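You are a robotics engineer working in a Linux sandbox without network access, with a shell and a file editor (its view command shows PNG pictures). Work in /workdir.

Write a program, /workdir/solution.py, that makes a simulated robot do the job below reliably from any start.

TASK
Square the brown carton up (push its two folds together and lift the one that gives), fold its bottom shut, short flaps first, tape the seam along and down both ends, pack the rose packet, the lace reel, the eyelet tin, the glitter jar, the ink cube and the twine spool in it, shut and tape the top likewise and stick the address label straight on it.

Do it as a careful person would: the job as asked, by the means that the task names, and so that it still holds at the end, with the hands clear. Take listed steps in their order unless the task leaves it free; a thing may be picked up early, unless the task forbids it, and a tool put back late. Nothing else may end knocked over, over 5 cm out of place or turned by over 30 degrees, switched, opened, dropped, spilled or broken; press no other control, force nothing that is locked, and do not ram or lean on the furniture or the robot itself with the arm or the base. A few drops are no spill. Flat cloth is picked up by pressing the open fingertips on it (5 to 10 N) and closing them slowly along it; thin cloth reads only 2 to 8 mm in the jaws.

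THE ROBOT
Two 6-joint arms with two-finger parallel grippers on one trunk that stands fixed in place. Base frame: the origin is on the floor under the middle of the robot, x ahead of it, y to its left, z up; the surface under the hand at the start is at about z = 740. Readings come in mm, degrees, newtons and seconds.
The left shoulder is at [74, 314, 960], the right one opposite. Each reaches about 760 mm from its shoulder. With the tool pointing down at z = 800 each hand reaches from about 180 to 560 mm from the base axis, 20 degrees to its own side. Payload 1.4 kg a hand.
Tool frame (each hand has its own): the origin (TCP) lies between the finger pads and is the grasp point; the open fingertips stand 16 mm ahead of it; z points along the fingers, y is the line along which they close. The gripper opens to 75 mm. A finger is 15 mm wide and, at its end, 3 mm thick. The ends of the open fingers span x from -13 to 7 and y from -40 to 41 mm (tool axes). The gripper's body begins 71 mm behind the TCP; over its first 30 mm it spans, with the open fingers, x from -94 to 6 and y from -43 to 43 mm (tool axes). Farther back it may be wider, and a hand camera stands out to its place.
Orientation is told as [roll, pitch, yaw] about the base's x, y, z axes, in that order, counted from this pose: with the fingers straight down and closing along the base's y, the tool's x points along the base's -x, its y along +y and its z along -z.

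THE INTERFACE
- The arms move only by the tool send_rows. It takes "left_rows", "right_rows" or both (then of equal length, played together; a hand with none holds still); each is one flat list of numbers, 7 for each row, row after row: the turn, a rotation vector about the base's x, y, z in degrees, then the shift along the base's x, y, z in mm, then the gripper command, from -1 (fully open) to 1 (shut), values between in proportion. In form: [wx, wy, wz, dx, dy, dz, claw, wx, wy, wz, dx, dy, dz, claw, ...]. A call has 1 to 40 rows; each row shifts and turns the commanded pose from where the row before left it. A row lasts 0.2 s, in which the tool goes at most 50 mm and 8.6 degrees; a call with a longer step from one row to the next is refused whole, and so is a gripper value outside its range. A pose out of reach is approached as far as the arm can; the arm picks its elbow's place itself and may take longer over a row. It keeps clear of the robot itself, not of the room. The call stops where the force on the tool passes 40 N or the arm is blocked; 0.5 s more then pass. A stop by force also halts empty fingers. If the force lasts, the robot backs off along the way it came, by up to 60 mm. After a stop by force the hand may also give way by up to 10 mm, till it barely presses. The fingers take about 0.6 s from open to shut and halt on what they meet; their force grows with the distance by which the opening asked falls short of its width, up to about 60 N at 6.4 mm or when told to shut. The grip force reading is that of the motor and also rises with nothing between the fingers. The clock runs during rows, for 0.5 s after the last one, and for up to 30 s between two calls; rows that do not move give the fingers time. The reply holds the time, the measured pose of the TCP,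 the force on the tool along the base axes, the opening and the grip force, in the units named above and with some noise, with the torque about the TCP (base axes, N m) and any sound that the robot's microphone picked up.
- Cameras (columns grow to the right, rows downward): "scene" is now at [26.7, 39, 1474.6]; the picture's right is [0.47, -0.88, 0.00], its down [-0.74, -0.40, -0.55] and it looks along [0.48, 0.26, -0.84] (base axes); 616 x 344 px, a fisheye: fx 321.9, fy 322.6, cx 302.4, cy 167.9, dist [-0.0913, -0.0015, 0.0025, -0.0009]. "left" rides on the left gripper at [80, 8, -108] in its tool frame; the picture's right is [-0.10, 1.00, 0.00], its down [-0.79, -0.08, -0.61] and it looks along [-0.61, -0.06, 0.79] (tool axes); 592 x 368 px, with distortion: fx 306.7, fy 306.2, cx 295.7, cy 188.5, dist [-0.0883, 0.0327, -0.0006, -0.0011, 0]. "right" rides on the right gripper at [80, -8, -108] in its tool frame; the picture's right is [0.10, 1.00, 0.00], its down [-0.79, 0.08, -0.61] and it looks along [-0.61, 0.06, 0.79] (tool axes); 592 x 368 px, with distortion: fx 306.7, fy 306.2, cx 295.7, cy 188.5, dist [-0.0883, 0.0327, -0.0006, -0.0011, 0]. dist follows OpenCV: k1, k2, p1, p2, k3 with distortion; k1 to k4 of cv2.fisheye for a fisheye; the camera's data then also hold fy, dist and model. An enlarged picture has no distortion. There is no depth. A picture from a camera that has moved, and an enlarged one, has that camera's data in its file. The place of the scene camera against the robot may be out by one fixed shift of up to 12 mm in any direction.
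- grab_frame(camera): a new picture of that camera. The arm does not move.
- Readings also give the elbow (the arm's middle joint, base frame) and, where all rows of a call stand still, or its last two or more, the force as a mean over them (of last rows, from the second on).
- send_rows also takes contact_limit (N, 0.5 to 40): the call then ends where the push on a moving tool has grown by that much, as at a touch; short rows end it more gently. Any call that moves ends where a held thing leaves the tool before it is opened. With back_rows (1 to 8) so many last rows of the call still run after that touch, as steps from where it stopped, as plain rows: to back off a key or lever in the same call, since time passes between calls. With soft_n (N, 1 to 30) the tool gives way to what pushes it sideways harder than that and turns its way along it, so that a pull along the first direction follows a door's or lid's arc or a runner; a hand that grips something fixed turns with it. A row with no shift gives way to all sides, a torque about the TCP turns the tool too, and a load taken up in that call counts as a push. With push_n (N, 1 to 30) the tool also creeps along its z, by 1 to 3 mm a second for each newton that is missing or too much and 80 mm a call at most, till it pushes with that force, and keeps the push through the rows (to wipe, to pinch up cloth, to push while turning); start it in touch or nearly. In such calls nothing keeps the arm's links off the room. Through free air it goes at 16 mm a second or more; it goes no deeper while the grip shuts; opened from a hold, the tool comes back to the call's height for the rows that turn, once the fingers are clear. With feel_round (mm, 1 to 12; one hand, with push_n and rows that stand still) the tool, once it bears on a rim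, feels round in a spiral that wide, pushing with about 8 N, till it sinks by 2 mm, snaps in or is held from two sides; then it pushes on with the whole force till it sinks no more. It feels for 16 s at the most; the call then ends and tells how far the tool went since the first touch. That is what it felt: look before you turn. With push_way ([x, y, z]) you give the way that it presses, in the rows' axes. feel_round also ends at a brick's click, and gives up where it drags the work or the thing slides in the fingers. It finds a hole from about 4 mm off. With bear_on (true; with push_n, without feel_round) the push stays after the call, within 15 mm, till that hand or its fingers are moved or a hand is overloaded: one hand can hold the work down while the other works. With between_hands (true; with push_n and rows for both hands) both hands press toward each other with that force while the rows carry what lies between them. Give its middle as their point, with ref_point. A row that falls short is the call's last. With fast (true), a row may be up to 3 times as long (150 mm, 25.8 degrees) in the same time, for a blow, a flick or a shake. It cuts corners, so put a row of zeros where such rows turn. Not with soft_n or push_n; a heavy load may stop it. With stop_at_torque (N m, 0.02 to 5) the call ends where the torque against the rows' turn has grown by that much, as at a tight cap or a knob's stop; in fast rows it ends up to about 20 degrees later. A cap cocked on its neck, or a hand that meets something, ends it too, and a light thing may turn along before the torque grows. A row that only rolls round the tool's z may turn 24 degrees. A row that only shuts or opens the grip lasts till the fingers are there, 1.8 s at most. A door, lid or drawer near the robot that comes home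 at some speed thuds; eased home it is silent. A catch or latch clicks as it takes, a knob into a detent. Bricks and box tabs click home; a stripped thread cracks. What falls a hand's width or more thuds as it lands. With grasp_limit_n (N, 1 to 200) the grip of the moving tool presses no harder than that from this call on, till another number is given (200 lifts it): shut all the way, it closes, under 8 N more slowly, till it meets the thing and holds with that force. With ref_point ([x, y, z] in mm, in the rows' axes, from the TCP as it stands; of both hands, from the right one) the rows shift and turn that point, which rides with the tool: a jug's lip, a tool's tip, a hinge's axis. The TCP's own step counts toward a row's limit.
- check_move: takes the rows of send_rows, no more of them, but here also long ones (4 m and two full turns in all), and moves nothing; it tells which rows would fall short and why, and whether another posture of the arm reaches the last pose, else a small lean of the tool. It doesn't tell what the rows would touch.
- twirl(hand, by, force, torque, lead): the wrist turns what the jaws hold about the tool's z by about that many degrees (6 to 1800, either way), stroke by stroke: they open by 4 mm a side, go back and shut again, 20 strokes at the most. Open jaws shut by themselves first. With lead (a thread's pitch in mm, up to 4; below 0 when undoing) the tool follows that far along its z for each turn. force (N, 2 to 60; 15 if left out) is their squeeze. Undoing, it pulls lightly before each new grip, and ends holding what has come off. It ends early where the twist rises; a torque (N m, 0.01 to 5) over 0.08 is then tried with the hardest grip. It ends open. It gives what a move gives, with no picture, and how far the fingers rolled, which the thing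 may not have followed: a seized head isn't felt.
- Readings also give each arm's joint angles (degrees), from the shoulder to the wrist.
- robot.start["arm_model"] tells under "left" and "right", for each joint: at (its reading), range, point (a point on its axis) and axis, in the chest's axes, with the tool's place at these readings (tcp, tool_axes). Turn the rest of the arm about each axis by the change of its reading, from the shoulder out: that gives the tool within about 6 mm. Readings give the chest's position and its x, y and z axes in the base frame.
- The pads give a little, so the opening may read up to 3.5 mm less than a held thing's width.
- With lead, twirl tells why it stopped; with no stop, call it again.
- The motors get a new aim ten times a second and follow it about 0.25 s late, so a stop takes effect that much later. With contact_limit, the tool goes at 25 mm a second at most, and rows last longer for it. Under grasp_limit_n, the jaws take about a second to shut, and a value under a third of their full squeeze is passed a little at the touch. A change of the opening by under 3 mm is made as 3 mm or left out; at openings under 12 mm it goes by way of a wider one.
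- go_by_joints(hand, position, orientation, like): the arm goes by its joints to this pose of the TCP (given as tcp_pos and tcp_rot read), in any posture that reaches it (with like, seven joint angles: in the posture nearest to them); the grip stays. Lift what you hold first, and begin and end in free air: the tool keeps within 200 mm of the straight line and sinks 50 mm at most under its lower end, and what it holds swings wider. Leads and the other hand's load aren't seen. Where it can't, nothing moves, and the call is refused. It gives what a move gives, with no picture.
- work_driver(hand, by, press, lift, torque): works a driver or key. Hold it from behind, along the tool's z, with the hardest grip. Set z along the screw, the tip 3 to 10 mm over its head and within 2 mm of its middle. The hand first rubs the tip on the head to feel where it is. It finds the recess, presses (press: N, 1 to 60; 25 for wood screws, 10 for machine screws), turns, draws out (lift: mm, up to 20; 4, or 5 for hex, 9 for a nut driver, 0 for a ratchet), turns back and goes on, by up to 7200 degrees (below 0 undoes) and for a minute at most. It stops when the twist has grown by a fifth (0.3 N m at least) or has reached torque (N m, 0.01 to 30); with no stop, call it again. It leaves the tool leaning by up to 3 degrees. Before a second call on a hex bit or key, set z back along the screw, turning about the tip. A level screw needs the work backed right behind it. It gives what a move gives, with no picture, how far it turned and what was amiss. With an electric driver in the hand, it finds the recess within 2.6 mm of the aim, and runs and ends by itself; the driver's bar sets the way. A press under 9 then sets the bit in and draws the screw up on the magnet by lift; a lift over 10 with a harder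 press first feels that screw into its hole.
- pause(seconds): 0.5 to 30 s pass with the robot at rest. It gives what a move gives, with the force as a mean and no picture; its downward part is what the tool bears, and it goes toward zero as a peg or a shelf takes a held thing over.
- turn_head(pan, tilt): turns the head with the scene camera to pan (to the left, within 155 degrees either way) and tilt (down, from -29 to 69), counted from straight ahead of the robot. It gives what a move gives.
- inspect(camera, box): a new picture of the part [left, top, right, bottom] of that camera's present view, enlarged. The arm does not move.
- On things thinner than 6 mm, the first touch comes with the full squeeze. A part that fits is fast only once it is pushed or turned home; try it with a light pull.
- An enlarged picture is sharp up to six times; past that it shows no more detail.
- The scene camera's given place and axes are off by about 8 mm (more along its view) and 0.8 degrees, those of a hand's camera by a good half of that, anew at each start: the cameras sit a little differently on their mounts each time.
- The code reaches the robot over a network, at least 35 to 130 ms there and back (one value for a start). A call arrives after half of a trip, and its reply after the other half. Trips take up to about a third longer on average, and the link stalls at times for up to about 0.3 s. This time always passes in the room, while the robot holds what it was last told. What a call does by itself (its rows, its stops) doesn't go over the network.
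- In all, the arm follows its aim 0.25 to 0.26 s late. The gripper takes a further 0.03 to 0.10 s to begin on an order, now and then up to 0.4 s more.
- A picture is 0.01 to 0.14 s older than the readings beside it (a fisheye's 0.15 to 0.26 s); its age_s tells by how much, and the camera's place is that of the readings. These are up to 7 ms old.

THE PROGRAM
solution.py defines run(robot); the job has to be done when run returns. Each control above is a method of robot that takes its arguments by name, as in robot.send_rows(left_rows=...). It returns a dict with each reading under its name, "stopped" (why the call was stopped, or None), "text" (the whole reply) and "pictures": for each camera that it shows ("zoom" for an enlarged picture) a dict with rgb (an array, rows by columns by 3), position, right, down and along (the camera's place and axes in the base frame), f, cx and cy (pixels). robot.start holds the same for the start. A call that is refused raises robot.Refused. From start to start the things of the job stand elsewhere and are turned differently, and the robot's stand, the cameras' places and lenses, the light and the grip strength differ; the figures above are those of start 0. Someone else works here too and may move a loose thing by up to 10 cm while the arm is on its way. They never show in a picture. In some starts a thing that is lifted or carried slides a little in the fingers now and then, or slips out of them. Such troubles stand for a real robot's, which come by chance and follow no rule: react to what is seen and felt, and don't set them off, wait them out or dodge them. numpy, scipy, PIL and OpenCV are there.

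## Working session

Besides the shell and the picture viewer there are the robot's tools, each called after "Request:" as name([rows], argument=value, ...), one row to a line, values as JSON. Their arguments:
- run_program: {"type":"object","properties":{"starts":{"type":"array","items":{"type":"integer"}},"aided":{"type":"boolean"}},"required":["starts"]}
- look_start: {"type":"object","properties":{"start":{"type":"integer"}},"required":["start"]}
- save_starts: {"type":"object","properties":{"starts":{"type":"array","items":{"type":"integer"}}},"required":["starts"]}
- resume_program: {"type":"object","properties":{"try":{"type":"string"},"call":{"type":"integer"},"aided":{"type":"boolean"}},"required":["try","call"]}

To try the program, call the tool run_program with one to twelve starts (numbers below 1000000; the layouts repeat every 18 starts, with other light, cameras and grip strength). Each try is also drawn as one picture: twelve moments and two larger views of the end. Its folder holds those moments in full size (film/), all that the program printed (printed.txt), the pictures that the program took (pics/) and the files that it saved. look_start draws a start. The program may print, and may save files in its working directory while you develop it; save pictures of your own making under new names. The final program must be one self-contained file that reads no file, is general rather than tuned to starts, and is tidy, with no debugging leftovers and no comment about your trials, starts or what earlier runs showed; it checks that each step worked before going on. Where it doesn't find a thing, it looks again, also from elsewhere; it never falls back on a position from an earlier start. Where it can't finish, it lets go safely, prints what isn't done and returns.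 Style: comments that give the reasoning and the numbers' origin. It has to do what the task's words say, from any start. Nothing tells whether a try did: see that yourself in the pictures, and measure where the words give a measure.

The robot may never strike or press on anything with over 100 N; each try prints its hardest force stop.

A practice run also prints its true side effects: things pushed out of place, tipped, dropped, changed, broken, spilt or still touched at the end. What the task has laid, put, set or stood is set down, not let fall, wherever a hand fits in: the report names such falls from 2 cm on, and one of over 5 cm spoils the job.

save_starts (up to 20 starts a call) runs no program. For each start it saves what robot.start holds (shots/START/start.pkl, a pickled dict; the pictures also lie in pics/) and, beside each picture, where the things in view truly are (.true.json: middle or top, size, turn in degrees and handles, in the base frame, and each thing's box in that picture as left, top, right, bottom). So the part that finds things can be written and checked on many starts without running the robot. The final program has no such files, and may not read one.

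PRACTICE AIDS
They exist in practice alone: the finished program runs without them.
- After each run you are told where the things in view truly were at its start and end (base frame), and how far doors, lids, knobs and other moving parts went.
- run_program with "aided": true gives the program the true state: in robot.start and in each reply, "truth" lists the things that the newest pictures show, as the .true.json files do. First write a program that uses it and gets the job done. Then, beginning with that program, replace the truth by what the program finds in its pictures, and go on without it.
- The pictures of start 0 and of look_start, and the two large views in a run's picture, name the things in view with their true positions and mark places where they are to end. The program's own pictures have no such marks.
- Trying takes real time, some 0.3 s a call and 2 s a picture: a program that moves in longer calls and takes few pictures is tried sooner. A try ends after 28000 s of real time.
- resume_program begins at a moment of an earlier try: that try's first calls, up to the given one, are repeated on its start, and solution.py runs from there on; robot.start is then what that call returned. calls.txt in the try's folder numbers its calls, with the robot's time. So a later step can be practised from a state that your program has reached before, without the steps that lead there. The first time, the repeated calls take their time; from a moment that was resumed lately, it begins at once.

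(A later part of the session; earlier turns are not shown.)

```bash
cd /workdir; cat src/09_handling.py
```

```text
# ------------------------------------------------------------------- handling small things

GENTLE = 10                           # N: holds any of the six things and dents none
HOVER = 75                            # mm back from a grasp, where the hand's camera sees the thing


class Grasp:
    """How a hand holds a thing: it leans by `pitch` toward `yaw`, counted from the thing's own."""

    def __init__(self, arm, thing, yaw, pitch):
        self.arm, self.thing, self.yaw, self.pitch = arm, thing, yaw, pitch
        self.opening = min(thing.size[1] + 20, FULL_OPEN)

    def at(self, place, base=TABLE):
        """The aim with the thing standing at a place.  A high hold leaves room to its neighbours."""
        axes = leaning(heading(place.yaw + self.yaw), self.pitch)
        pads = place(0, 0, base + self.thing.height - 8)
        return Aim(pads + axes @ vec(3, 0, 9), axes)


class Handling(Setup):
    """Picks things up, sets them down and drags them."""

    def fits(self, arm, aims, opening, ignore=()):
        """Room that a hand has at some aims close to the table, to limits and to other things."""
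        room = arm.room(*aims)
        if room > 0:
            joints = [arm.solve(aim.tip, aim.axes)[0] for aim in aims]
            room = min(room, self.rig.gap(arm, joints, opening, TABLE - 8, ignore).min() + 3)
        return room

    def ease(self, grasp, place):
        aim = grasp.at(place)
        aims = aim, aim.back(HOVER), aim.shifted(50 * EZ)
        return self.fits(grasp.arm, aims, grasp.opening, [grasp.thing.name])

    def grasps(self, arm, thing, place, steepest_lean=45):
        """The best grasp for each lean that has one, the most upright and roomy first."""
        outward = yaw_of(place.centre - arm.points[0]) - place.yaw
        yaws = np.arange(0, 360, thing.symmetry) if thing.symmetry else outward + np.arange(-90, 91, 15)
        rated = []
        for pitch in range(-10, steepest_lean + 1, 5):
            options = [Grasp(arm, thing, yaw, pitch) for yaw in yaws]
            room, grasp = max(((min(self.ease(g, place), 12) - abs(wrap(g.yaw - outward)) / 90, g)
                               for g in options), key=lambda pair: pair[0])
            if room > thing.least_room:
                rated.append((room - abs(pitch) / 2, grasp))
        return [grasp for _, grasp in sorted(rated, key=lambda pair: -pair[0])]

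    def look_for(self, thing, *arms):
        """Parks the arms (or those given) and finds a thing anew, near its old place and then anywhere."""
        self.rig.park(*arms)
        others = [block for name, blocks in self.rig.obstacles.items() if name not in (thing.name, "feeder", "back")
                  for block in blocks]
        near = [block.centre + vec(x, y, 0) for block in thing.blocks() for x in (-165, 165) for y in (-165, 165)]
        yaws = (thing.place.yaw - 20, thing.place.yaw + 20) if thing is self.gun else None
        place = (self.eyes.find(self.eyes.take(around=near), thing, thing.place.centre, 130, yaws, taken=others)
                 or self.eyes.find(self.eyes.survey(), thing, vec(470, -100, 0), (290, 600), taken=others))
        if place is None:
            raise Trouble(f"the {thing.name} is not to be seen")
        self.note(thing, place)

    def still_there(self, arm, thing):
        """Checks a thing's place with the hand's camera; False if it has been moved far."""
        old = thing.place
        yaws = (old.yaw - 12, old.yaw + 12) if thing.symmetry else None
        place = self.eyes.find(self.eyes.take(arm), thing, old.centre, 12, yaws)
        if place:
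            self.note(thing, place if thing.symmetry else Place(place.centre, old.yaw))
        elif not thing.hard_to_see:
            # If the scene camera finds it unmoved, glare or shade is at fault, and that place will do.
            self.look_for(thing, arm)
            thing.hard_to_see = old.off(thing.place)[0] < 6
            return False
        thing.hard_to_see = False
        return True

    def pick(self, grasp):
        """Lifts a thing.  False, with the hand empty and clear, if the plan has to be made anew."""
        rig, arm, thing = self.rig, grasp.arm, grasp.thing
        rig.travel(arm, grasp.at(thing.place).back(HOVER), grasp.opening)
        if not self.still_there(arm, thing):
            return False
        aim = grasp.at(thing.place)
        rig.move(arm, aim.back(45))
        rig.settle(arm, within=1.5)
        if rig.move(arm, aim, may_stop=True, contact_limit=18):
            rig.grip(arm, 0, GENTLE)
            if self.holds(grasp) and rig.shift(arm, 50 * EZ, rest=1, may_stop=True) and self.holds(grasp):
                middle = (thing.place(0, 0, TABLE + thing.height / 2) - aim.tip) @ aim.axes
                arm.take(vec((*middle, thing.radius)), functools.partial(self.put, grasp, thing.place))
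                self.rig.obstacles[thing.name] = []
                return True
        else:
            thing.least_room = min(self.ease(grasp, thing.place) + 2, 9)
        self.let_go(grasp)
        self.look_for(thing, arm)
        return False

    def holds(self, grasp):
        return -7 < grasp.arm.width - grasp.thing.size[1] < 3

    def check_hold(self, grasp):
        if grasp.arm.width < 15:
            raise Trouble(f"the {grasp.thing.name} slipped out of the fingers")

    def let_go(self, grasp):
        arm = grasp.arm
        self.rig.grip(arm, grasp.opening)
        arm.release()
        self.rig.move(arm, arm.aim.back(HOVER - 15) if arm.aim.tip[2] < TABLE + 40 else arm.aim)

    def put(self, grasp, place):
        """Carries a held thing to a place on the table and sets it down."""
        rig, arm, aim = self.rig, grasp.arm, grasp.at(place)
        rig.travel(arm, aim.shifted(50 * EZ))
        self.check_hold(grasp)
        rig.move(arm, aim.shifted(8 * EZ))
        rig.move(arm, aim.shifted(-EZ), step=3)
        self.let_go(grasp)
        self.note(grasp.thing, place)

    def pressing(self, place, spot, yaw, pitch):
        """The aim for both fingertips to lie on a spot (u, v, z) of a thing at a place."""
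        axes = leaning(heading(place.yaw + yaw), pitch)
        return Aim(place(*spot) - 7 * axes[:, 0], axes)

    def plan_drag(self, arm, name, start, end, spots, span):
        """The spot, yaw, lean and opening with which a hand best drags a thing; None if there are none.

        `span` tells how far apart the fingertips may stand for a yaw; the farther, the better they turn it.
        """
        end = Place(end.centre, start.yaw + wrap(end.yaw - start.yaw))
        outward = np.mean([yaw_of(place.centre - arm.points[0]) - place.yaw for place in (start, end)])
        best = (0, None)
        for spot, pitch, yaw in itertools.product(spots, (20, 30, 40, 48, 55), outward + vec(0, -20, 20, -40, 40)):
            aims = [self.pressing(place, spot, yaw, pitch) for place in (start, end)]
            aims += [aims[0].toward(aims[1], 0.5)] + [aim.back(60) for aim in aims]
            room, opening = self.fits(arm, aims, span(yaw), [name]), span(yaw)
            rating = min(room, 12) + opening / 5 - abs(pitch - 40) / 8     # upright, it is too stiff to keep a pressure
            if room > 1 and rating > best[0]:
                best = rating, ((spot, yaw, pitch), opening)
        return best[1]

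    def drag(self, arm, start, end, hold, force):
        """Presses on a thing with both fingertips and slides it; they grip better than the table."""
        rig = self.rig
        first, last = (self.pressing(place, *hold) for place in (start, end))
        rig.move(arm, first.shifted(8 * EZ))
        rig.settle(arm, within=1.5)
        height = rig.bear(arm, first, -force * EZ)[2] * EZ
        pull = 0.4 * force * unit(last.tip - first.tip + 1e-6)
        rig.move(arm, *[aim.shifted(height).pushing(pull - force * EZ) for aim in (first, last)], step=8, rest=1)
        rig.push_home(arm, force)
        rig.lift_off(arm, 20 * EZ - 45 * last.axes[:, 2])

    def room_at(self, thing, points, radius):
        """Gaps that a disc at each of some points on the table leaves to everything else."""
        terrain = self.rig.terrain
        room = np.minimum(terrain.distance(points), terrain.read(terrain.to_edge, points) + 15)
        for name, blocks in self.rig.obstacles.items():
            for block in blocks if name != thing.name else ():
                room = np.minimum(room, block.distance(points))
        return room - radius

    def plan_move(self, thing, keep_out):
        """A grasp, and a free place outside some blocks where the left hand can take it again."""
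        def rooms(points, radius):
            return self.room_at(thing, points, radius), np.min([block.distance(points) for block in keep_out], 0) - radius

        spots = grid(np.arange(225, 680, 8), np.arange(0, 580, 8), [TABLE + 10]).reshape(-1, 3)
        room, outside = rooms(spots, thing.size[1] / 2)
        stretch = np.maximum(norm(at_height(self.left.points[0], TABLE) - spots) - 450, 0)
        # Just enough room for fingers is best: that leaves the most for the things to come.
        spare = room - 30 - (thing.radius - thing.size[1] / 2) / 2
        cost = (np.maximum(-2 * spare, 0.1 * spare) + stretch / 5 + norm(spots - thing.place.centre) / 60
                + np.maximum(45 - outside, 0) / 4)
        usable = (room > 14) & (outside > 3)
        spots = spots[usable][np.argsort(cost[usable])]
        for arm in self.rig.arms:
            near = spots[norm(spots - at_height(arm.points[0], TABLE)) < 620]
            for grasp in self.grasps(arm, thing, thing.place):
                for spot, swing in itertools.product(near[:360:3], (0, -30, 30, -60, 60)):
                    place = Place(spot, yaw_of(spot - arm.points[0]) - grasp.yaw + swing)
                    if (np.min(rooms(thing.outline(place), 0), 1) > (10, 3)).all() and self.ease(grasp, place) > 4:
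                        return grasp, place
        return None

    def plan_fetch(self, thing):
        """For a thing that lies too far off, or askew: a drag after which a hand can take it."""
        def span(yaw):
            length, width, _ = thing.size
            return min(length / abs(sin(yaw) + 1e-6), width / abs(cos(yaw)), 2 * thing.radius, 93) - 18

        start = thing.place
        shifts = grid(np.arange(-150, 21, 10), np.arange(-120, 121, 10), [0]).reshape(-1, 3)
        ends = start(0, 0, TABLE + 10) + shifts[norm(shifts) > 35]        # it turns more readily as it slides
        room = self.room_at(thing, np.linspace(start(0, 0, TABLE + 10), ends, 9)[1:], thing.radius)
        for arm in sorted(self.rig.arms, key=lambda arm: norm(start.centre - arm.points[0])):
            cost = norm(ends - arm.points[0]) / 8 - np.minimum(room[-1], 20) - 4 * np.minimum(room.min(0), 0)
            for end in ends[np.argsort(cost)[:40:4]]:
                place = Place(end, start.yaw + wrap(yaw_of(end - arm.points[0]) - start.yaw, thing.symmetry or 1))
                if any(self.grasps(hand, thing, place) for hand in self.rig.arms):
                    plan = self.plan_drag(arm, thing.name, start, place, [(0, 0, TABLE + thing.height)], span)
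                    if plan:
                        return arm, place, *plan
        return None

    def move_aside(self, thing, keep_out):
        """Takes a thing to the left, out of some blocks.  False if there is no way to do it now."""
        for _ in range(5):
            move = self.plan_move(thing, keep_out)
            if move:
                self.rig.park(*[arm for arm in self.rig.arms if arm is not move[0].arm])
                if self.pick(move[0]):
                    self.put(*move)
                    return True
                continue
            fetch = None if self.grasps(self.left, thing, thing.place, 25) else self.plan_fetch(thing)
            if fetch is None:
                return False
            arm, end, hold, opening = fetch
            self.rig.park(*[other for other in self.rig.arms if other is not arm])
            self.rig.travel(arm, self.pressing(thing.place, *hold).back(60), opening)
            if self.still_there(arm, thing):
                self.drag(arm, thing.place, end, hold, 5)
                self.note(thing, end)
                self.look_for(thing)
        return False
```

```bash
cd /workdir; cat src/01_head.py src/02_arm.py src/03_rig.py
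```

```text
"""Erects a flat carton, tapes its bottom, packs six things, tapes its top and labels it.

Units are mm, degrees and newtons, in the robot's base frame.  The program has four layers:
the arms (kinematics and an error model), the rig (moves, with collision checks), the eyes
(models fitted to pictures, which also calibrate arms and cameras) and the job's steps.
"""
import contextlib
import copy
import functools
import itertools

import cv2
import numpy as np
from scipy.ndimage import gaussian_filter1d
from scipy.spatial.transform import Rotation

EX, EY, EZ = np.eye(3)
ZERO = np.zeros(3)
TABLE = 740.0


class Trouble(Exception):
    """A step did not work out; the message says what was seen or felt."""


# ------------------------------------------------------------------------------- geometry

def vec(*values):
    return np.array(values, float)


def norm(v):
    return np.linalg.norm(v, axis=-1)


def unit(v):
    return v / norm(v)[..., None]


def spin(turn_vector):
    """Rotation matrix (or matrices) for a rotation vector in degrees."""
    return Rotation.from_rotvec(np.radians(turn_vector)).as_matrix()


def turn(axis, degrees):
    return spin(np.multiply.outer(degrees, axis))


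def turn_between(start, end):
    """Rotation vector, in degrees, that takes one set of axes to another."""
    return np.degrees(Rotation.from_matrix(end @ start.T).as_rotvec())


def sin(degrees):
    return np.sin(np.radians(degrees))


def cos(degrees):
    return np.cos(np.radians(degrees))


def heading(yaw):
    return vec(cos(yaw), sin(yaw), 0)


def yaw_of(v):
    return float(np.degrees(np.arctan2(v[1], v[0])))


def wrap(degrees, period=360):
    return (degrees + period / 2) % period - period / 2


def at_height(point, z):
    return vec(point[0], point[1], z)


def grid(*ticks):
    return np.stack(np.meshgrid(*ticks, indexing="ij"), -1).astype(float)


def tool_axes(along, camera_side):
    """Tool axes with the fingers along one direction and the camera toward another."""
    z = unit(along)
    x = unit(camera_side - (camera_side @ z) * z)
    return np.c_[x, np.cross(z, x), z]


def leaning(toward, lean, camera_side=None):
    """Fingers that point down and, by `lean`, toward a level direction; camera underneath."""
    along = toward * sin(lean) - EZ * cos(lean)
    return tool_axes(along, -toward if camera_side is None else camera_side)


class Place:
    """A frame on the table: u along a thing, v to the left of that, z the height as it is."""

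    def __init__(self, centre, yaw):
        self.centre, self.yaw = at_height(centre, 0), float(yaw)
        self.u, self.v = heading(yaw), heading(yaw + 90)
        self.axes = np.c_[self.u, self.v, EZ]

    def __call__(self, u, v, z):
        return self.centre + self.axes @ vec(u, v, z)

    def moved(self, values):
        """Shifted by x and y, and turned."""
        return Place(self.centre + at_height(values, 0), self.yaw + values[2])

    def off(self, other):
        """Distance and turn to another place."""
        return norm(other.centre - self.centre), abs(wrap(other.yaw - self.yaw))


class Block:
    """A box in space: something to keep clear of, or a plate of the carton."""

    def __init__(self, centre, axes, half):
        self.centre, self.axes, self.half = centre, axes, np.asarray(half, float)

    def distance(self, points):
        beyond = np.abs((points - self.centre) @ self.axes) - self.half
        return norm(np.maximum(beyond, 0)) + np.minimum(beyond.max(-1), 0)

    def entry(self, origin, rays):
        """How far along each ray from `origin` the box begins; infinite for a miss."""
        start = (origin - self.centre) @ self.axes
        slope = 1 / (rays @ self.axes + 1e-12)
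        a, b = (-self.half - start) * slope, (self.half - start) * slope
        near, far = np.minimum(a, b).max(-1), np.maximum(a, b).min(-1)
        return np.where((near <= far) & (near > 0), near, np.inf)


# ----------------------------------------------------------------------------------- arms

# The left arm as robot.start["arm_model"] gives it, at the joint angles REFERENCE: a point
# on each joint's axis, then the middle between the fingertips.  The right arm mirrors it.
REFERENCE = vec(0, 0, 90, 0, 90, 0)
JOINT_POINTS = vec((60, 300, 919), (80, 300, 960), (80, 300, 1224), (325, 300, 1284),
                   (399, 300, 1284), (434, 300, 1284), (581.3, 300, 1240))
TOOL_AT_REFERENCE = vec((0, 0, 1), (0, 1, 0), (-1, 0, 0))
LOWEST, HIGHEST = vec(-148, -88, 2, -88, 2, -118), vec(173, 118, 175, 88, 178, 118)
TIP_AHEAD = 16.0                      # of the TCP; all aims here are for the fingertips
FULL_OPEN = 75.0
PARKED = vec(-65, 0, 85, 80, 90, 0)   # swung outward, off the scene camera's view of the work

# Degrees per N m.  GIVE is how far a joint's reading yields to a load (measured by pressing
# on the table); SAG is the bending beyond the reading, a first guess for the calibration.
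GIVE = vec(0.1, 0.1, 0.15, 2.6, 3.8, 5.0)
SAG = vec(0.04, 0.04, 0.05, 0.3, 0.5, 0.4)
PLAY = vec(0, 0, 0, 0.17, 0.17, 0)    # degrees that the wrist's gears shift when a load turns over
LINK_MASSES = (1.47, 0.98, 0.47, 0.4, 0.8)     # kg, upper arm to gripper


class Aim:
    """Where a hand is to rest, and the force and torque that it exerts there."""

    def __init__(self, tip, axes, force=ZERO, torque=ZERO):
        self.tip, self.axes, self.force, self.torque = tip, axes, force, torque

    def pushing(self, force, point=None):
        """The same aim with one more force, exerted at `point` or else at the tips."""
        lever = ZERO if point is None else (point - self.tip) / 1000
        return Aim(self.tip, self.axes, self.force + force, self.torque + np.cross(lever, force))

    def shifted(self, shift):
        return Aim(self.tip + shift, self.axes, self.force, self.torque)

    def back(self, distance):
        return Aim(self.tip - distance * self.axes[:, 2], self.axes)

    def slack(self):
        return Aim(self.tip, self.axes)

    def toward(self, other, share):
        def mix(a, b):
            return a + share * (b - a)
        axes = spin(share * turn_between(self.axes, other.axes)) @ self.axes
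        return Aim(mix(self.tip, other.tip), axes, mix(self.force, other.force),
                   mix(self.torque, other.torque))


def finger_offset(axes, which):
    """From the middle between the open fingertips to the tip on the tool's +y or -y side."""
    return axes @ vec(-3, 39 * which, 0)


def finger_aim(point, axes, which):
    return Aim(point - finger_offset(axes, which), axes)


class Arm:
    """One arm.  True joint angles are the readings plus offsets plus bending under load."""

    def __init__(self, name, side):
        self.name, self.side = name, side
        self.points = JOINT_POINTS * vec(1, side, 1)
        self.pivots = vec((0, 0, -side), EY, EY, EY, (0, 0, side), (-side, 0, 0))
        self.offsets, self.sag = np.zeros(6), SAG.copy()
        self.trunk = np.eye(3), ZERO  # turn and shift from the robot's own frame to the true one
        self.reading = None           # joint angles as last read
        self.told = None              # TCP and axes as last commanded
        self.aim = None
        self.trim = np.zeros(6)       # added to commands against joint friction
        self.jaws = FULL_OPEN         # opening asked for
        self.width = FULL_OPEN        # opening as read
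        self.release()

    def take(self, balls, put_back=None):
        """Notes what the hand carries, as balls (tool x, y, z and radius), and how to be rid of it."""
        self.cargo, self.put_back = balls, put_back

    def release(self):
        self.take(np.zeros((0, 4)))

    def chain(self, joints, as_read=False):
        """Fingertip, tool axes, joint points and joint axes, for one posture or many."""
        joints = np.asarray(joints) - REFERENCE
        turned, shift = (np.eye(3), ZERO) if as_read else self.trunk
        axes = np.broadcast_to(turned, joints.shape[:-1] + (3, 3))
        point = np.broadcast_to(turned @ self.points[0] + shift, joints.shape[:-1] + (3,))
        points, pivots = [], []
        for i in range(6):
            points.append(point)
            pivots.append(axes @ self.pivots[i])
            axes = axes @ turn(self.pivots[i], joints[..., i])
            point = point + axes @ (self.points[i + 1] - self.points[i])
        return point, axes @ TOOL_AT_REFERENCE, np.stack(points, -2), np.stack(pivots, -2)

    def solve(self, tip, axes, as_read=False):
        """Joint angles for a pose, and the degrees left to the nearest limit of reach."""
        if not as_read:
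            tip, axes = (tip - self.trunk[1]) @ self.trunk[0], self.trunk[0].T @ axes
        wrist = tip - axes @ vec(44, 0, 182.3) - at_height(self.points[0], 960)
        swing = yaw_of(wrist)
        along = turn(EZ, -swing) @ axes[:, 2]
        sideways = np.degrees(np.arcsin(np.clip(along[1], -1, 1)))
        dip = (np.degrees(np.arctan2(-along[2], along[0])) + 90) % 360 - 90
        out, up = np.hypot(*wrist[:2]) - 20 - 74 * cos(dip), wrist[2] + 74 * sin(dip)
        upper, fore = 264.0, np.hypot(245, 60)
        bend = np.arccos(np.clip((out**2 + up**2 - upper**2 - fore**2) / (2 * upper * fore), -1, 1))
        shoulder = np.degrees(np.arctan2(out, up)
                              - np.arctan2(fore * np.sin(bend), upper + fore * np.cos(bend)))
        elbow = np.degrees(bend + np.arctan2(60, 245))
        rest = (turn(EZ, swing) @ turn(EY, dip) @ turn(EZ, sideways)).T @ axes @ TOOL_AT_REFERENCE.T
        roll = np.degrees(np.arctan2(rest[2, 1], rest[1, 1]))
        joints = vec(-self.side * swing, shoulder, elbow, dip - shoulder - elbow + 90,
                     90 + self.side * sideways, -self.side * roll)
        stretch_left = (upper + fore - np.hypot(out, up)) / 2
        return joints, min((joints - LOWEST).min(), (HIGHEST - joints).min(), stretch_left)

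    def torques(self, joints, aim=None):
        """Joint torques (N m) from the arm's own weight, and from what the hand exerts."""
        tip, axes, points, pivots = self.chain(joints)
        middles = [(points[i] + points[i + 1]) / 2 for i in (1, 2, 3)]
        middles += [0.3 * points[4] + 0.7 * points[5], tip - axes @ vec(35, 0, 116)]
        weight = np.zeros((6, 3))
        for i, (mass, middle) in enumerate(zip(LINK_MASSES, middles)):
            weight[:i + 2] += np.cross(middle - points[:i + 2], -9.81 * mass * EZ) / 1000
        exerted = ZERO if aim is None else np.cross(tip - points, aim.force) / 1000 + aim.torque
        return (pivots * weight).sum(1), (pivots * exerted).sum(1)

    def error(self, load):
        """True joint angles less their readings, under these torques."""
        return self.offsets + self.sag * load + PLAY * np.tanh(load / 0.1)

    def command(self, joints, aim):
        """What to ask of the soft joints so that they truly rest at `joints` under a load."""
        weight, exerted = self.torques(joints, aim)
        return joints - self.error(weight - exerted) + GIVE * exerted + self.trim

    @property
    def load(self):
        return np.subtract(*self.torques(self.reading, self.aim))

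    @property
    def joints(self):
        return self.reading + self.error(self.load)

    @property
    def pose(self):
        return Aim(*self.chain(self.joints)[:2])

    @property
    def lag(self):
        """How far the fingertips stand from their aim."""
        return self.pose.tip - self.aim.tip

    def compliance(self):
        """Millimetres that the fingertips yield to a newton, as a matrix."""
        tip, _, points, pivots = self.chain(self.joints)
        levers = np.cross(pivots, tip - points)
        return levers.T @ (levers * np.radians(GIVE)[:, None]) / 1000

    def balls(self, joints, width=None):
        """Centres and radii of balls that cover the arm from the elbow on, with its cargo."""
        tip, axes, points, pivots = self.chain(joints)
        half = (self.width if width is None else width) / 2
        hand = [(80, 8 * self.side, -124, 22), (35, 0, -124, 16), (-44, 0, -122, 38)]
        for s in (-1, 1):
            hand += [(-5, s * (half + 2), -8, 10), (-14, s * (half + 7), -35, 20),
                     (-18, s * (half + 8), -65, 23), (-62, s * (half + 8), -68, 23),
                     (-18, s * 22, -88, 25), (-70, s * 22, -88, 25)]
        hand = np.r_[vec(*hand), self.cargo]
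        elbow, wrist = points[..., 2:3, :], points[..., 3:4, :]
        forearm = elbow + vec(0, 0.35, 0.7)[:, None] * (wrist - elbow)
        motor = points[..., 4:5, :] + 72 * self.side * pivots[..., 4:5, :]     # the fifth joint's juts out
        in_hand = tip[..., None, :] + hand[:, :3] @ np.swapaxes(axes, -1, -2)
        return (np.concatenate([forearm, points[..., 3:, :], motor, in_hand], -2),
                np.r_[52, 48, 46, 42, 32, 38, 38, hand[:, 3]])

    def body_gap(self, joints):
        """Room to the robot's own base plate, mast and shoulders, as check_move reckons it."""
        tip, axes, points, _ = self.chain(joints, as_read=True)
        hand = vec((-44, 0, -126), (80, 8 * self.side, -124), (-90, 0, -76), (0, 0, 0),
                   (-44, 43, -86), (-44, -43, -86))
        centres = np.concatenate([points[..., 2:4, :].mean(-2, keepdims=True), points[..., 3:, :],
                                  tip[..., None, :] + hand @ np.swapaxes(axes, -1, -2)], -2)
        x, y, z = np.moveaxis(centres, -1, 0)
        plate = (np.hypot(np.maximum(x - 174, 0), np.maximum(z - 853, 0))
                 + np.minimum(np.maximum(x - 174, z - 853), 0))
        mast = np.hypot(x + 35, y) - 32
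        shoulder = np.hypot(np.hypot(x - 60, np.abs(y) - 300), np.maximum(z - 980, 0)) - np.where(y * self.side > 0, 66, 110)
        radii = vec(49, 33, 19, 37, 35, 16, 13, 18, 28, 28)
        return (np.minimum(np.minimum(plate, mast), shoulder) - radii).min(-1)

    def room(self, *aims):
        """The least that any of the aims leaves to a joint's limit (degrees) or the body (mm)."""
        least = np.inf
        for aim in aims:
            joints, margin = self.solve(aim.tip, aim.axes)
            if margin > 0:
                asked = self.command(joints, aim) - self.trim
                margin = min(margin, (asked - LOWEST).min(), (HIGHEST - asked).min(),
                             self.body_gap(asked) - 5)
            least = min(least, margin)
        return least


# ---------------------------------------------------------------------------------- moves

ROW_SHIFT, ROW_TURN = 45.0, 8.0       # just inside what one row of send_rows may do
CLUTTER = TABLE + 80                  # nothing that lies on the table is taller than this


def read_pose(reply, arm):
    turned = Rotation.from_euler("xyz", reply[arm.name + "_tcp_rot"], degrees=True)
    return vec(*reply[arm.name + "_tcp_pos"]), turned.as_matrix() * vec(-1, 1, -1)


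class Rig:
    """Moves the two arms to aims in the true frame, and keeps track of what they were told."""

    def __init__(self, robot):
        self.robot = robot
        self.left, self.right = self.arms = Arm("left", 1), Arm("right", -1)
        self.obstacles = {}           # name: list of Blocks that travel keeps clear of
        self.terrain = None
        self.sounds = []
        self.read(robot.start)
        for arm in self.arms:
            self.forget_aim(arm)

    def read(self, reply):
        """Takes in a reply.  Joint angles come from the TCP's pose, which is read more finely."""
        for arm in self.arms:
            point, axes = read_pose(reply, arm)
            arm.reading = arm.solve(point + TIP_AHEAD * axes[:, 2], axes, as_read=True)[0]
            arm.width = reply[arm.name + "_gripper_width"]
        self.sounds += [line for line in reply.get("text", "").splitlines() if "heard" in line]
        self.reply = reply
        return reply

    def forget_aim(self, arm, told=None):
        """After a stop the robot goes on from where the hand is, and so must we."""
        arm.told = told or read_pose(self.reply, arm)
        arm.aim, arm.trim = None, np.zeros(6)
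        arm.aim = arm.pose

    def heard(self, word):
        return sum(line.count(word) for line in self.sounds)

    def send(self, commands, **options):
        """Plays joint commands, one a row, for one arm or both; False if the robot stopped."""
        poses = {}
        for arm, joints in commands.items():
            tips, axes = arm.chain(np.array(joints), as_read=True)[:2]
            poses[arm] = [arm.told] + list(zip(tips - TIP_AHEAD * axes[..., 2], axes))
        rows = {arm: [] for arm in commands}
        for i in range(len(joints)):
            steps = {arm: np.r_[turn_between(p[i][1], p[i + 1][1]), p[i + 1][0] - p[i][0]]
                     for arm, p in poses.items()}
            parts = 1 + int(max(max(norm(s[:3]) / ROW_TURN, norm(s[3:]) / ROW_SHIFT)
                                for s in steps.values()))
            for arm, step in steps.items():
                rows[arm] += [np.r_[step / parts, 1 - 2 * arm.jaws / FULL_OPEN]] * parts
        for first in range(0, len(rows[arm]), 40):
            lists = {arm.name + "_rows": np.round(r[first:first + 40], 4).ravel().tolist()
                     for arm, r in rows.items()}
            reply = self.read(self.robot.send_rows(**lists, **options))
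            if reply["stopped"] or "out of reach" in reply["text"]:
                for arm in commands:
                    self.forget_aim(arm)
                return False
        for arm in commands:
            arm.told = poses[arm][-1]
        return True

    def follow(self, paths, step=10, rest=0, may_stop=False, **options):
        """Takes hands in straight lines through lists of aims, in time with each other."""
        commands = {arm: [] for arm in paths}
        for i in range(max(map(len, paths.values()))):
            legs = {arm: (([arm.aim] + path)[min(i, len(path))], path[min(i, len(path) - 1)])
                    for arm, path in paths.items()}
            count = 1 + int(max(max(norm(b.tip - a.tip), 3 * norm(turn_between(a.axes, b.axes)),
                                    2 * norm(b.force - a.force)) for a, b in legs.values()) / step)
            for arm, (start, end) in legs.items():
                for k in range(1, count + 1):
                    aim = start.toward(end, k / count)
                    joints, margin = arm.solve(aim.tip, aim.axes)
                    if margin < -1:
                        raise Trouble(f"the {arm.name} hand cannot reach {aim.tip.round()}")
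                    commands[arm].append(np.clip(arm.command(joints, aim), LOWEST + 0.5, HIGHEST - 0.5))
        for arm, path in paths.items():
            arm.aim = path[-1]
            commands[arm] += commands[arm][-1:] * rest
        arrived = self.send(commands, **options)
        if not arrived and not may_stop:
            raise Trouble(f"a move was cut short ({self.reply['stopped'] or 'out of reach'})")
        return arrived

    def move(self, arm, *aims, **options):
        return self.follow({arm: list(aims)}, **options)

    def shift(self, arm, shift, **options):
        return self.move(arm, arm.aim.shifted(shift), **options)

    def settle(self, *arms, within=0.7):
        """Joint friction leaves a free hand a few mm off its aim: nudge the joints until not."""
        for _ in range(4):
            off = [arm for arm in arms if norm(arm.lag) > within]
            if not off:
                return
            for arm in off:
                missing = arm.solve(arm.aim.tip, arm.aim.axes)[0] - arm.joints
                arm.trim = np.clip(arm.trim + 0.8 * missing, -3, 3)
            self.follow({arm: [arm.aim] for arm in off})

    def bear(self, arm, aim, force):
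        """Presses on a surface that should lie at an aim; tells how far off it was met.

        The wrist is soft in one way only, so a hand that is told to go into a surface presses
        far harder than meant.  Hence it touches lightly first and takes that place for its aim.
        """
        self.move(arm, aim.shifted(2 * unit(force)).pushing(3 * unit(force)), step=3, rest=1)
        self.move(arm, Aim(arm.pose.tip, aim.axes).pushing(force), step=6, rest=1)
        return arm.aim.tip - aim.tip

    def lift_off(self, arm, shift):
        """Takes the force off a hand where it stands, so that it drags nothing along, and leaves."""
        here = Aim(arm.pose.tip, arm.aim.axes)
        self.move(arm, here, here.shifted(6 * unit(shift)), step=4)
        self.move(arm, here.shifted(shift), step=25)

    def back_off(self, arm):
        """Leaves whatever a hand is touching: back along its fingers and up, as far as it reaches."""
        here = arm.pose
        if np.abs(arm.joints - PARKED).max() > 5:
            way = [here.back(back).shifted(up * EZ) for back, up in ((0, 0), (25, 5), (50, 15), (75, 40), (75, 80))]
            way = list(itertools.takewhile(lambda aim: arm.room(aim) > 0, way))
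            if way:
                self.move(arm, *way, may_stop=True)

    def push_home(self, arm, most, within=2):
        """A hand that slides a load stays behind its aim: adds level force, up to `most`, till it is there."""
        for _ in range(5):
            if norm(arm.lag[:2]) < within or norm(arm.aim.force[:2]) > most:
                return
            missing = at_height(np.linalg.solve(arm.compliance()[:2, :2], -arm.lag[:2]), 0)
            self.move(arm, arm.aim.pushing(missing * min(1, 3 / norm(missing))), rest=1)

    def grip(self, arm, opening, force=200):
        """Sets the jaws and waits for them; returns the opening as read."""
        arm.jaws = opening
        self.move(arm, arm.aim, rest=5, grasp_limit_n=force)
        return arm.width

    def wait(self, seconds):
        self.read(self.robot.pause(seconds=seconds))

    def gaps(self, arm, joints, width=None, floor=CLUTTER, ignore=()):
        """Room between an arm, in one posture or many, and each thing that it must not touch."""
        centres, radii = arm.balls(joints, width)
        other = self.right if arm is self.left else self.left
        others, other_radii = other.balls(other.joints)
        rooms = [(norm(centres[..., None, :] - others) - other_radii).min(-1), centres[..., 2] - floor]
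        if self.terrain:
            rooms.append(self.terrain.distance(centres))
        rooms += [np.min([block.distance(centres) for block in blocks], 0)
                  for name, blocks in self.obstacles.items() if blocks and name not in ignore]
        return np.stack([(room - radii).min(-1) for room in rooms] + [arm.body_gap(joints)], -1)

    def gap(self, *args, **options):
        return self.gaps(*args, **options).min(-1)

    def route(self, arm, start, end, width):
        """A free path in joint space: trees grow from both ends till they meet, then corners are cut."""
        def apart(a, b):
            return norm((a - b) * (1, 1, 1, 0.5, 0.5, 0.3))

        def passable(a, b):
            # An end of the path may lie close to the work; the margin grows away from it.
            postures = np.linspace(a, b, 3 + int(apart(a, b) / 2.5))
            allowed = [rooms + apart(postures, e)[:, None] / 3 - 1 for e, rooms in ends]
            return (self.gaps(arm, postures, width) > np.minimum(np.minimum(*allowed), 12)).all()

        def nearest(paths, posture):
            return paths[np.argmin(apart(np.array([path[-1] for path in paths]), posture))]

        ends = [(e, self.gaps(arm, e, width)) for e in (start, end)]
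        if passable(start, end):
            return [start, end]
        random, trees = np.random.default_rng(0), ([[start]], [[end]])
        for i in range(3000):
            own, other = trees[i % 2], trees[1 - i % 2]
            target = start + random.random() * (end - start) + random.normal(size=6) * random.uniform(3, 45)
            target = np.clip(target, LOWEST + 6, HIGHEST - 6)
            path = nearest(own, target)
            way = path[-1] + (target - path[-1]) * min(1, random.uniform(5, 30) / apart(target, path[-1]))
            if passable(path[-1], way):
                own.append(path + [way])
                if passable(way, nearest(other, way)[-1]):
                    corners = (own[-1] + nearest(other, way)[::-1])[::-1 if i % 2 else 1]
                    break
        else:
            raise Trouble(f"the {arm.name} arm finds no free way")
        for _ in range(40):
            i = random.integers(1, max(len(corners) - 1, 2))
            if len(corners) > 2 and passable(corners[i - 1], corners[i + 1]):
                del corners[i]
            elif len(corners) > 2:
                way = corners[i] + random.uniform(0.1, 0.5) * (corners[i + random.choice((-1, 1))] - corners[i])
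                if passable(corners[i - 1], way) and passable(way, corners[i + 1]):
                    corners[i] = way
        return corners

    def travel(self, arm, aim, opening=None):
        """Swings an arm through free air to an aim, setting the jaws on the way."""
        end, margin = arm.solve(aim.tip, aim.axes)
        if margin < 0:
            raise Trouble(f"the {arm.name} hand cannot reach {aim.tip.round()}")
        start, before = arm.joints, arm.aim
        corners = self.route(arm, start, end, max(arm.width, opening or 0))
        postures = []
        for a, b in zip(corners, corners[1:]):
            tips, axes = arm.chain(np.linspace(a, b, 9))[:2]
            swing = max(norm(turn_between(axes[i], axes[i + 1])) for i in range(8))
            count = 1 + int(8 * max(norm(np.diff(tips, axis=0)).max() / 38, swing / 7))
            postures += list(np.linspace(a, b, count + 1)[1:])
        arm.jaws = arm.jaws if opening is None else opening
        arm.aim, arm.trim = aim, np.zeros(6)
        commands = [np.clip(arm.command(joints, before.toward(aim, (i + 1) / len(postures))),
                            LOWEST + 0.5, HIGHEST - 0.5) for i, joints in enumerate(postures)]
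        if not self.send({arm: commands + commands[-1:] * 2}):
            raise Trouble(f"the {arm.name} arm was stopped on its way")

    def park(self, *arms):
        for arm in arms or self.arms:
            if norm(arm.aim.force) > 2 and not len(arm.cargo):      # it is pressing on something
                self.back_off(arm)
            if np.abs(arm.joints - PARKED).max() > 5:
                self.travel(arm, Aim(*arm.chain(PARKED)[:2]))
```

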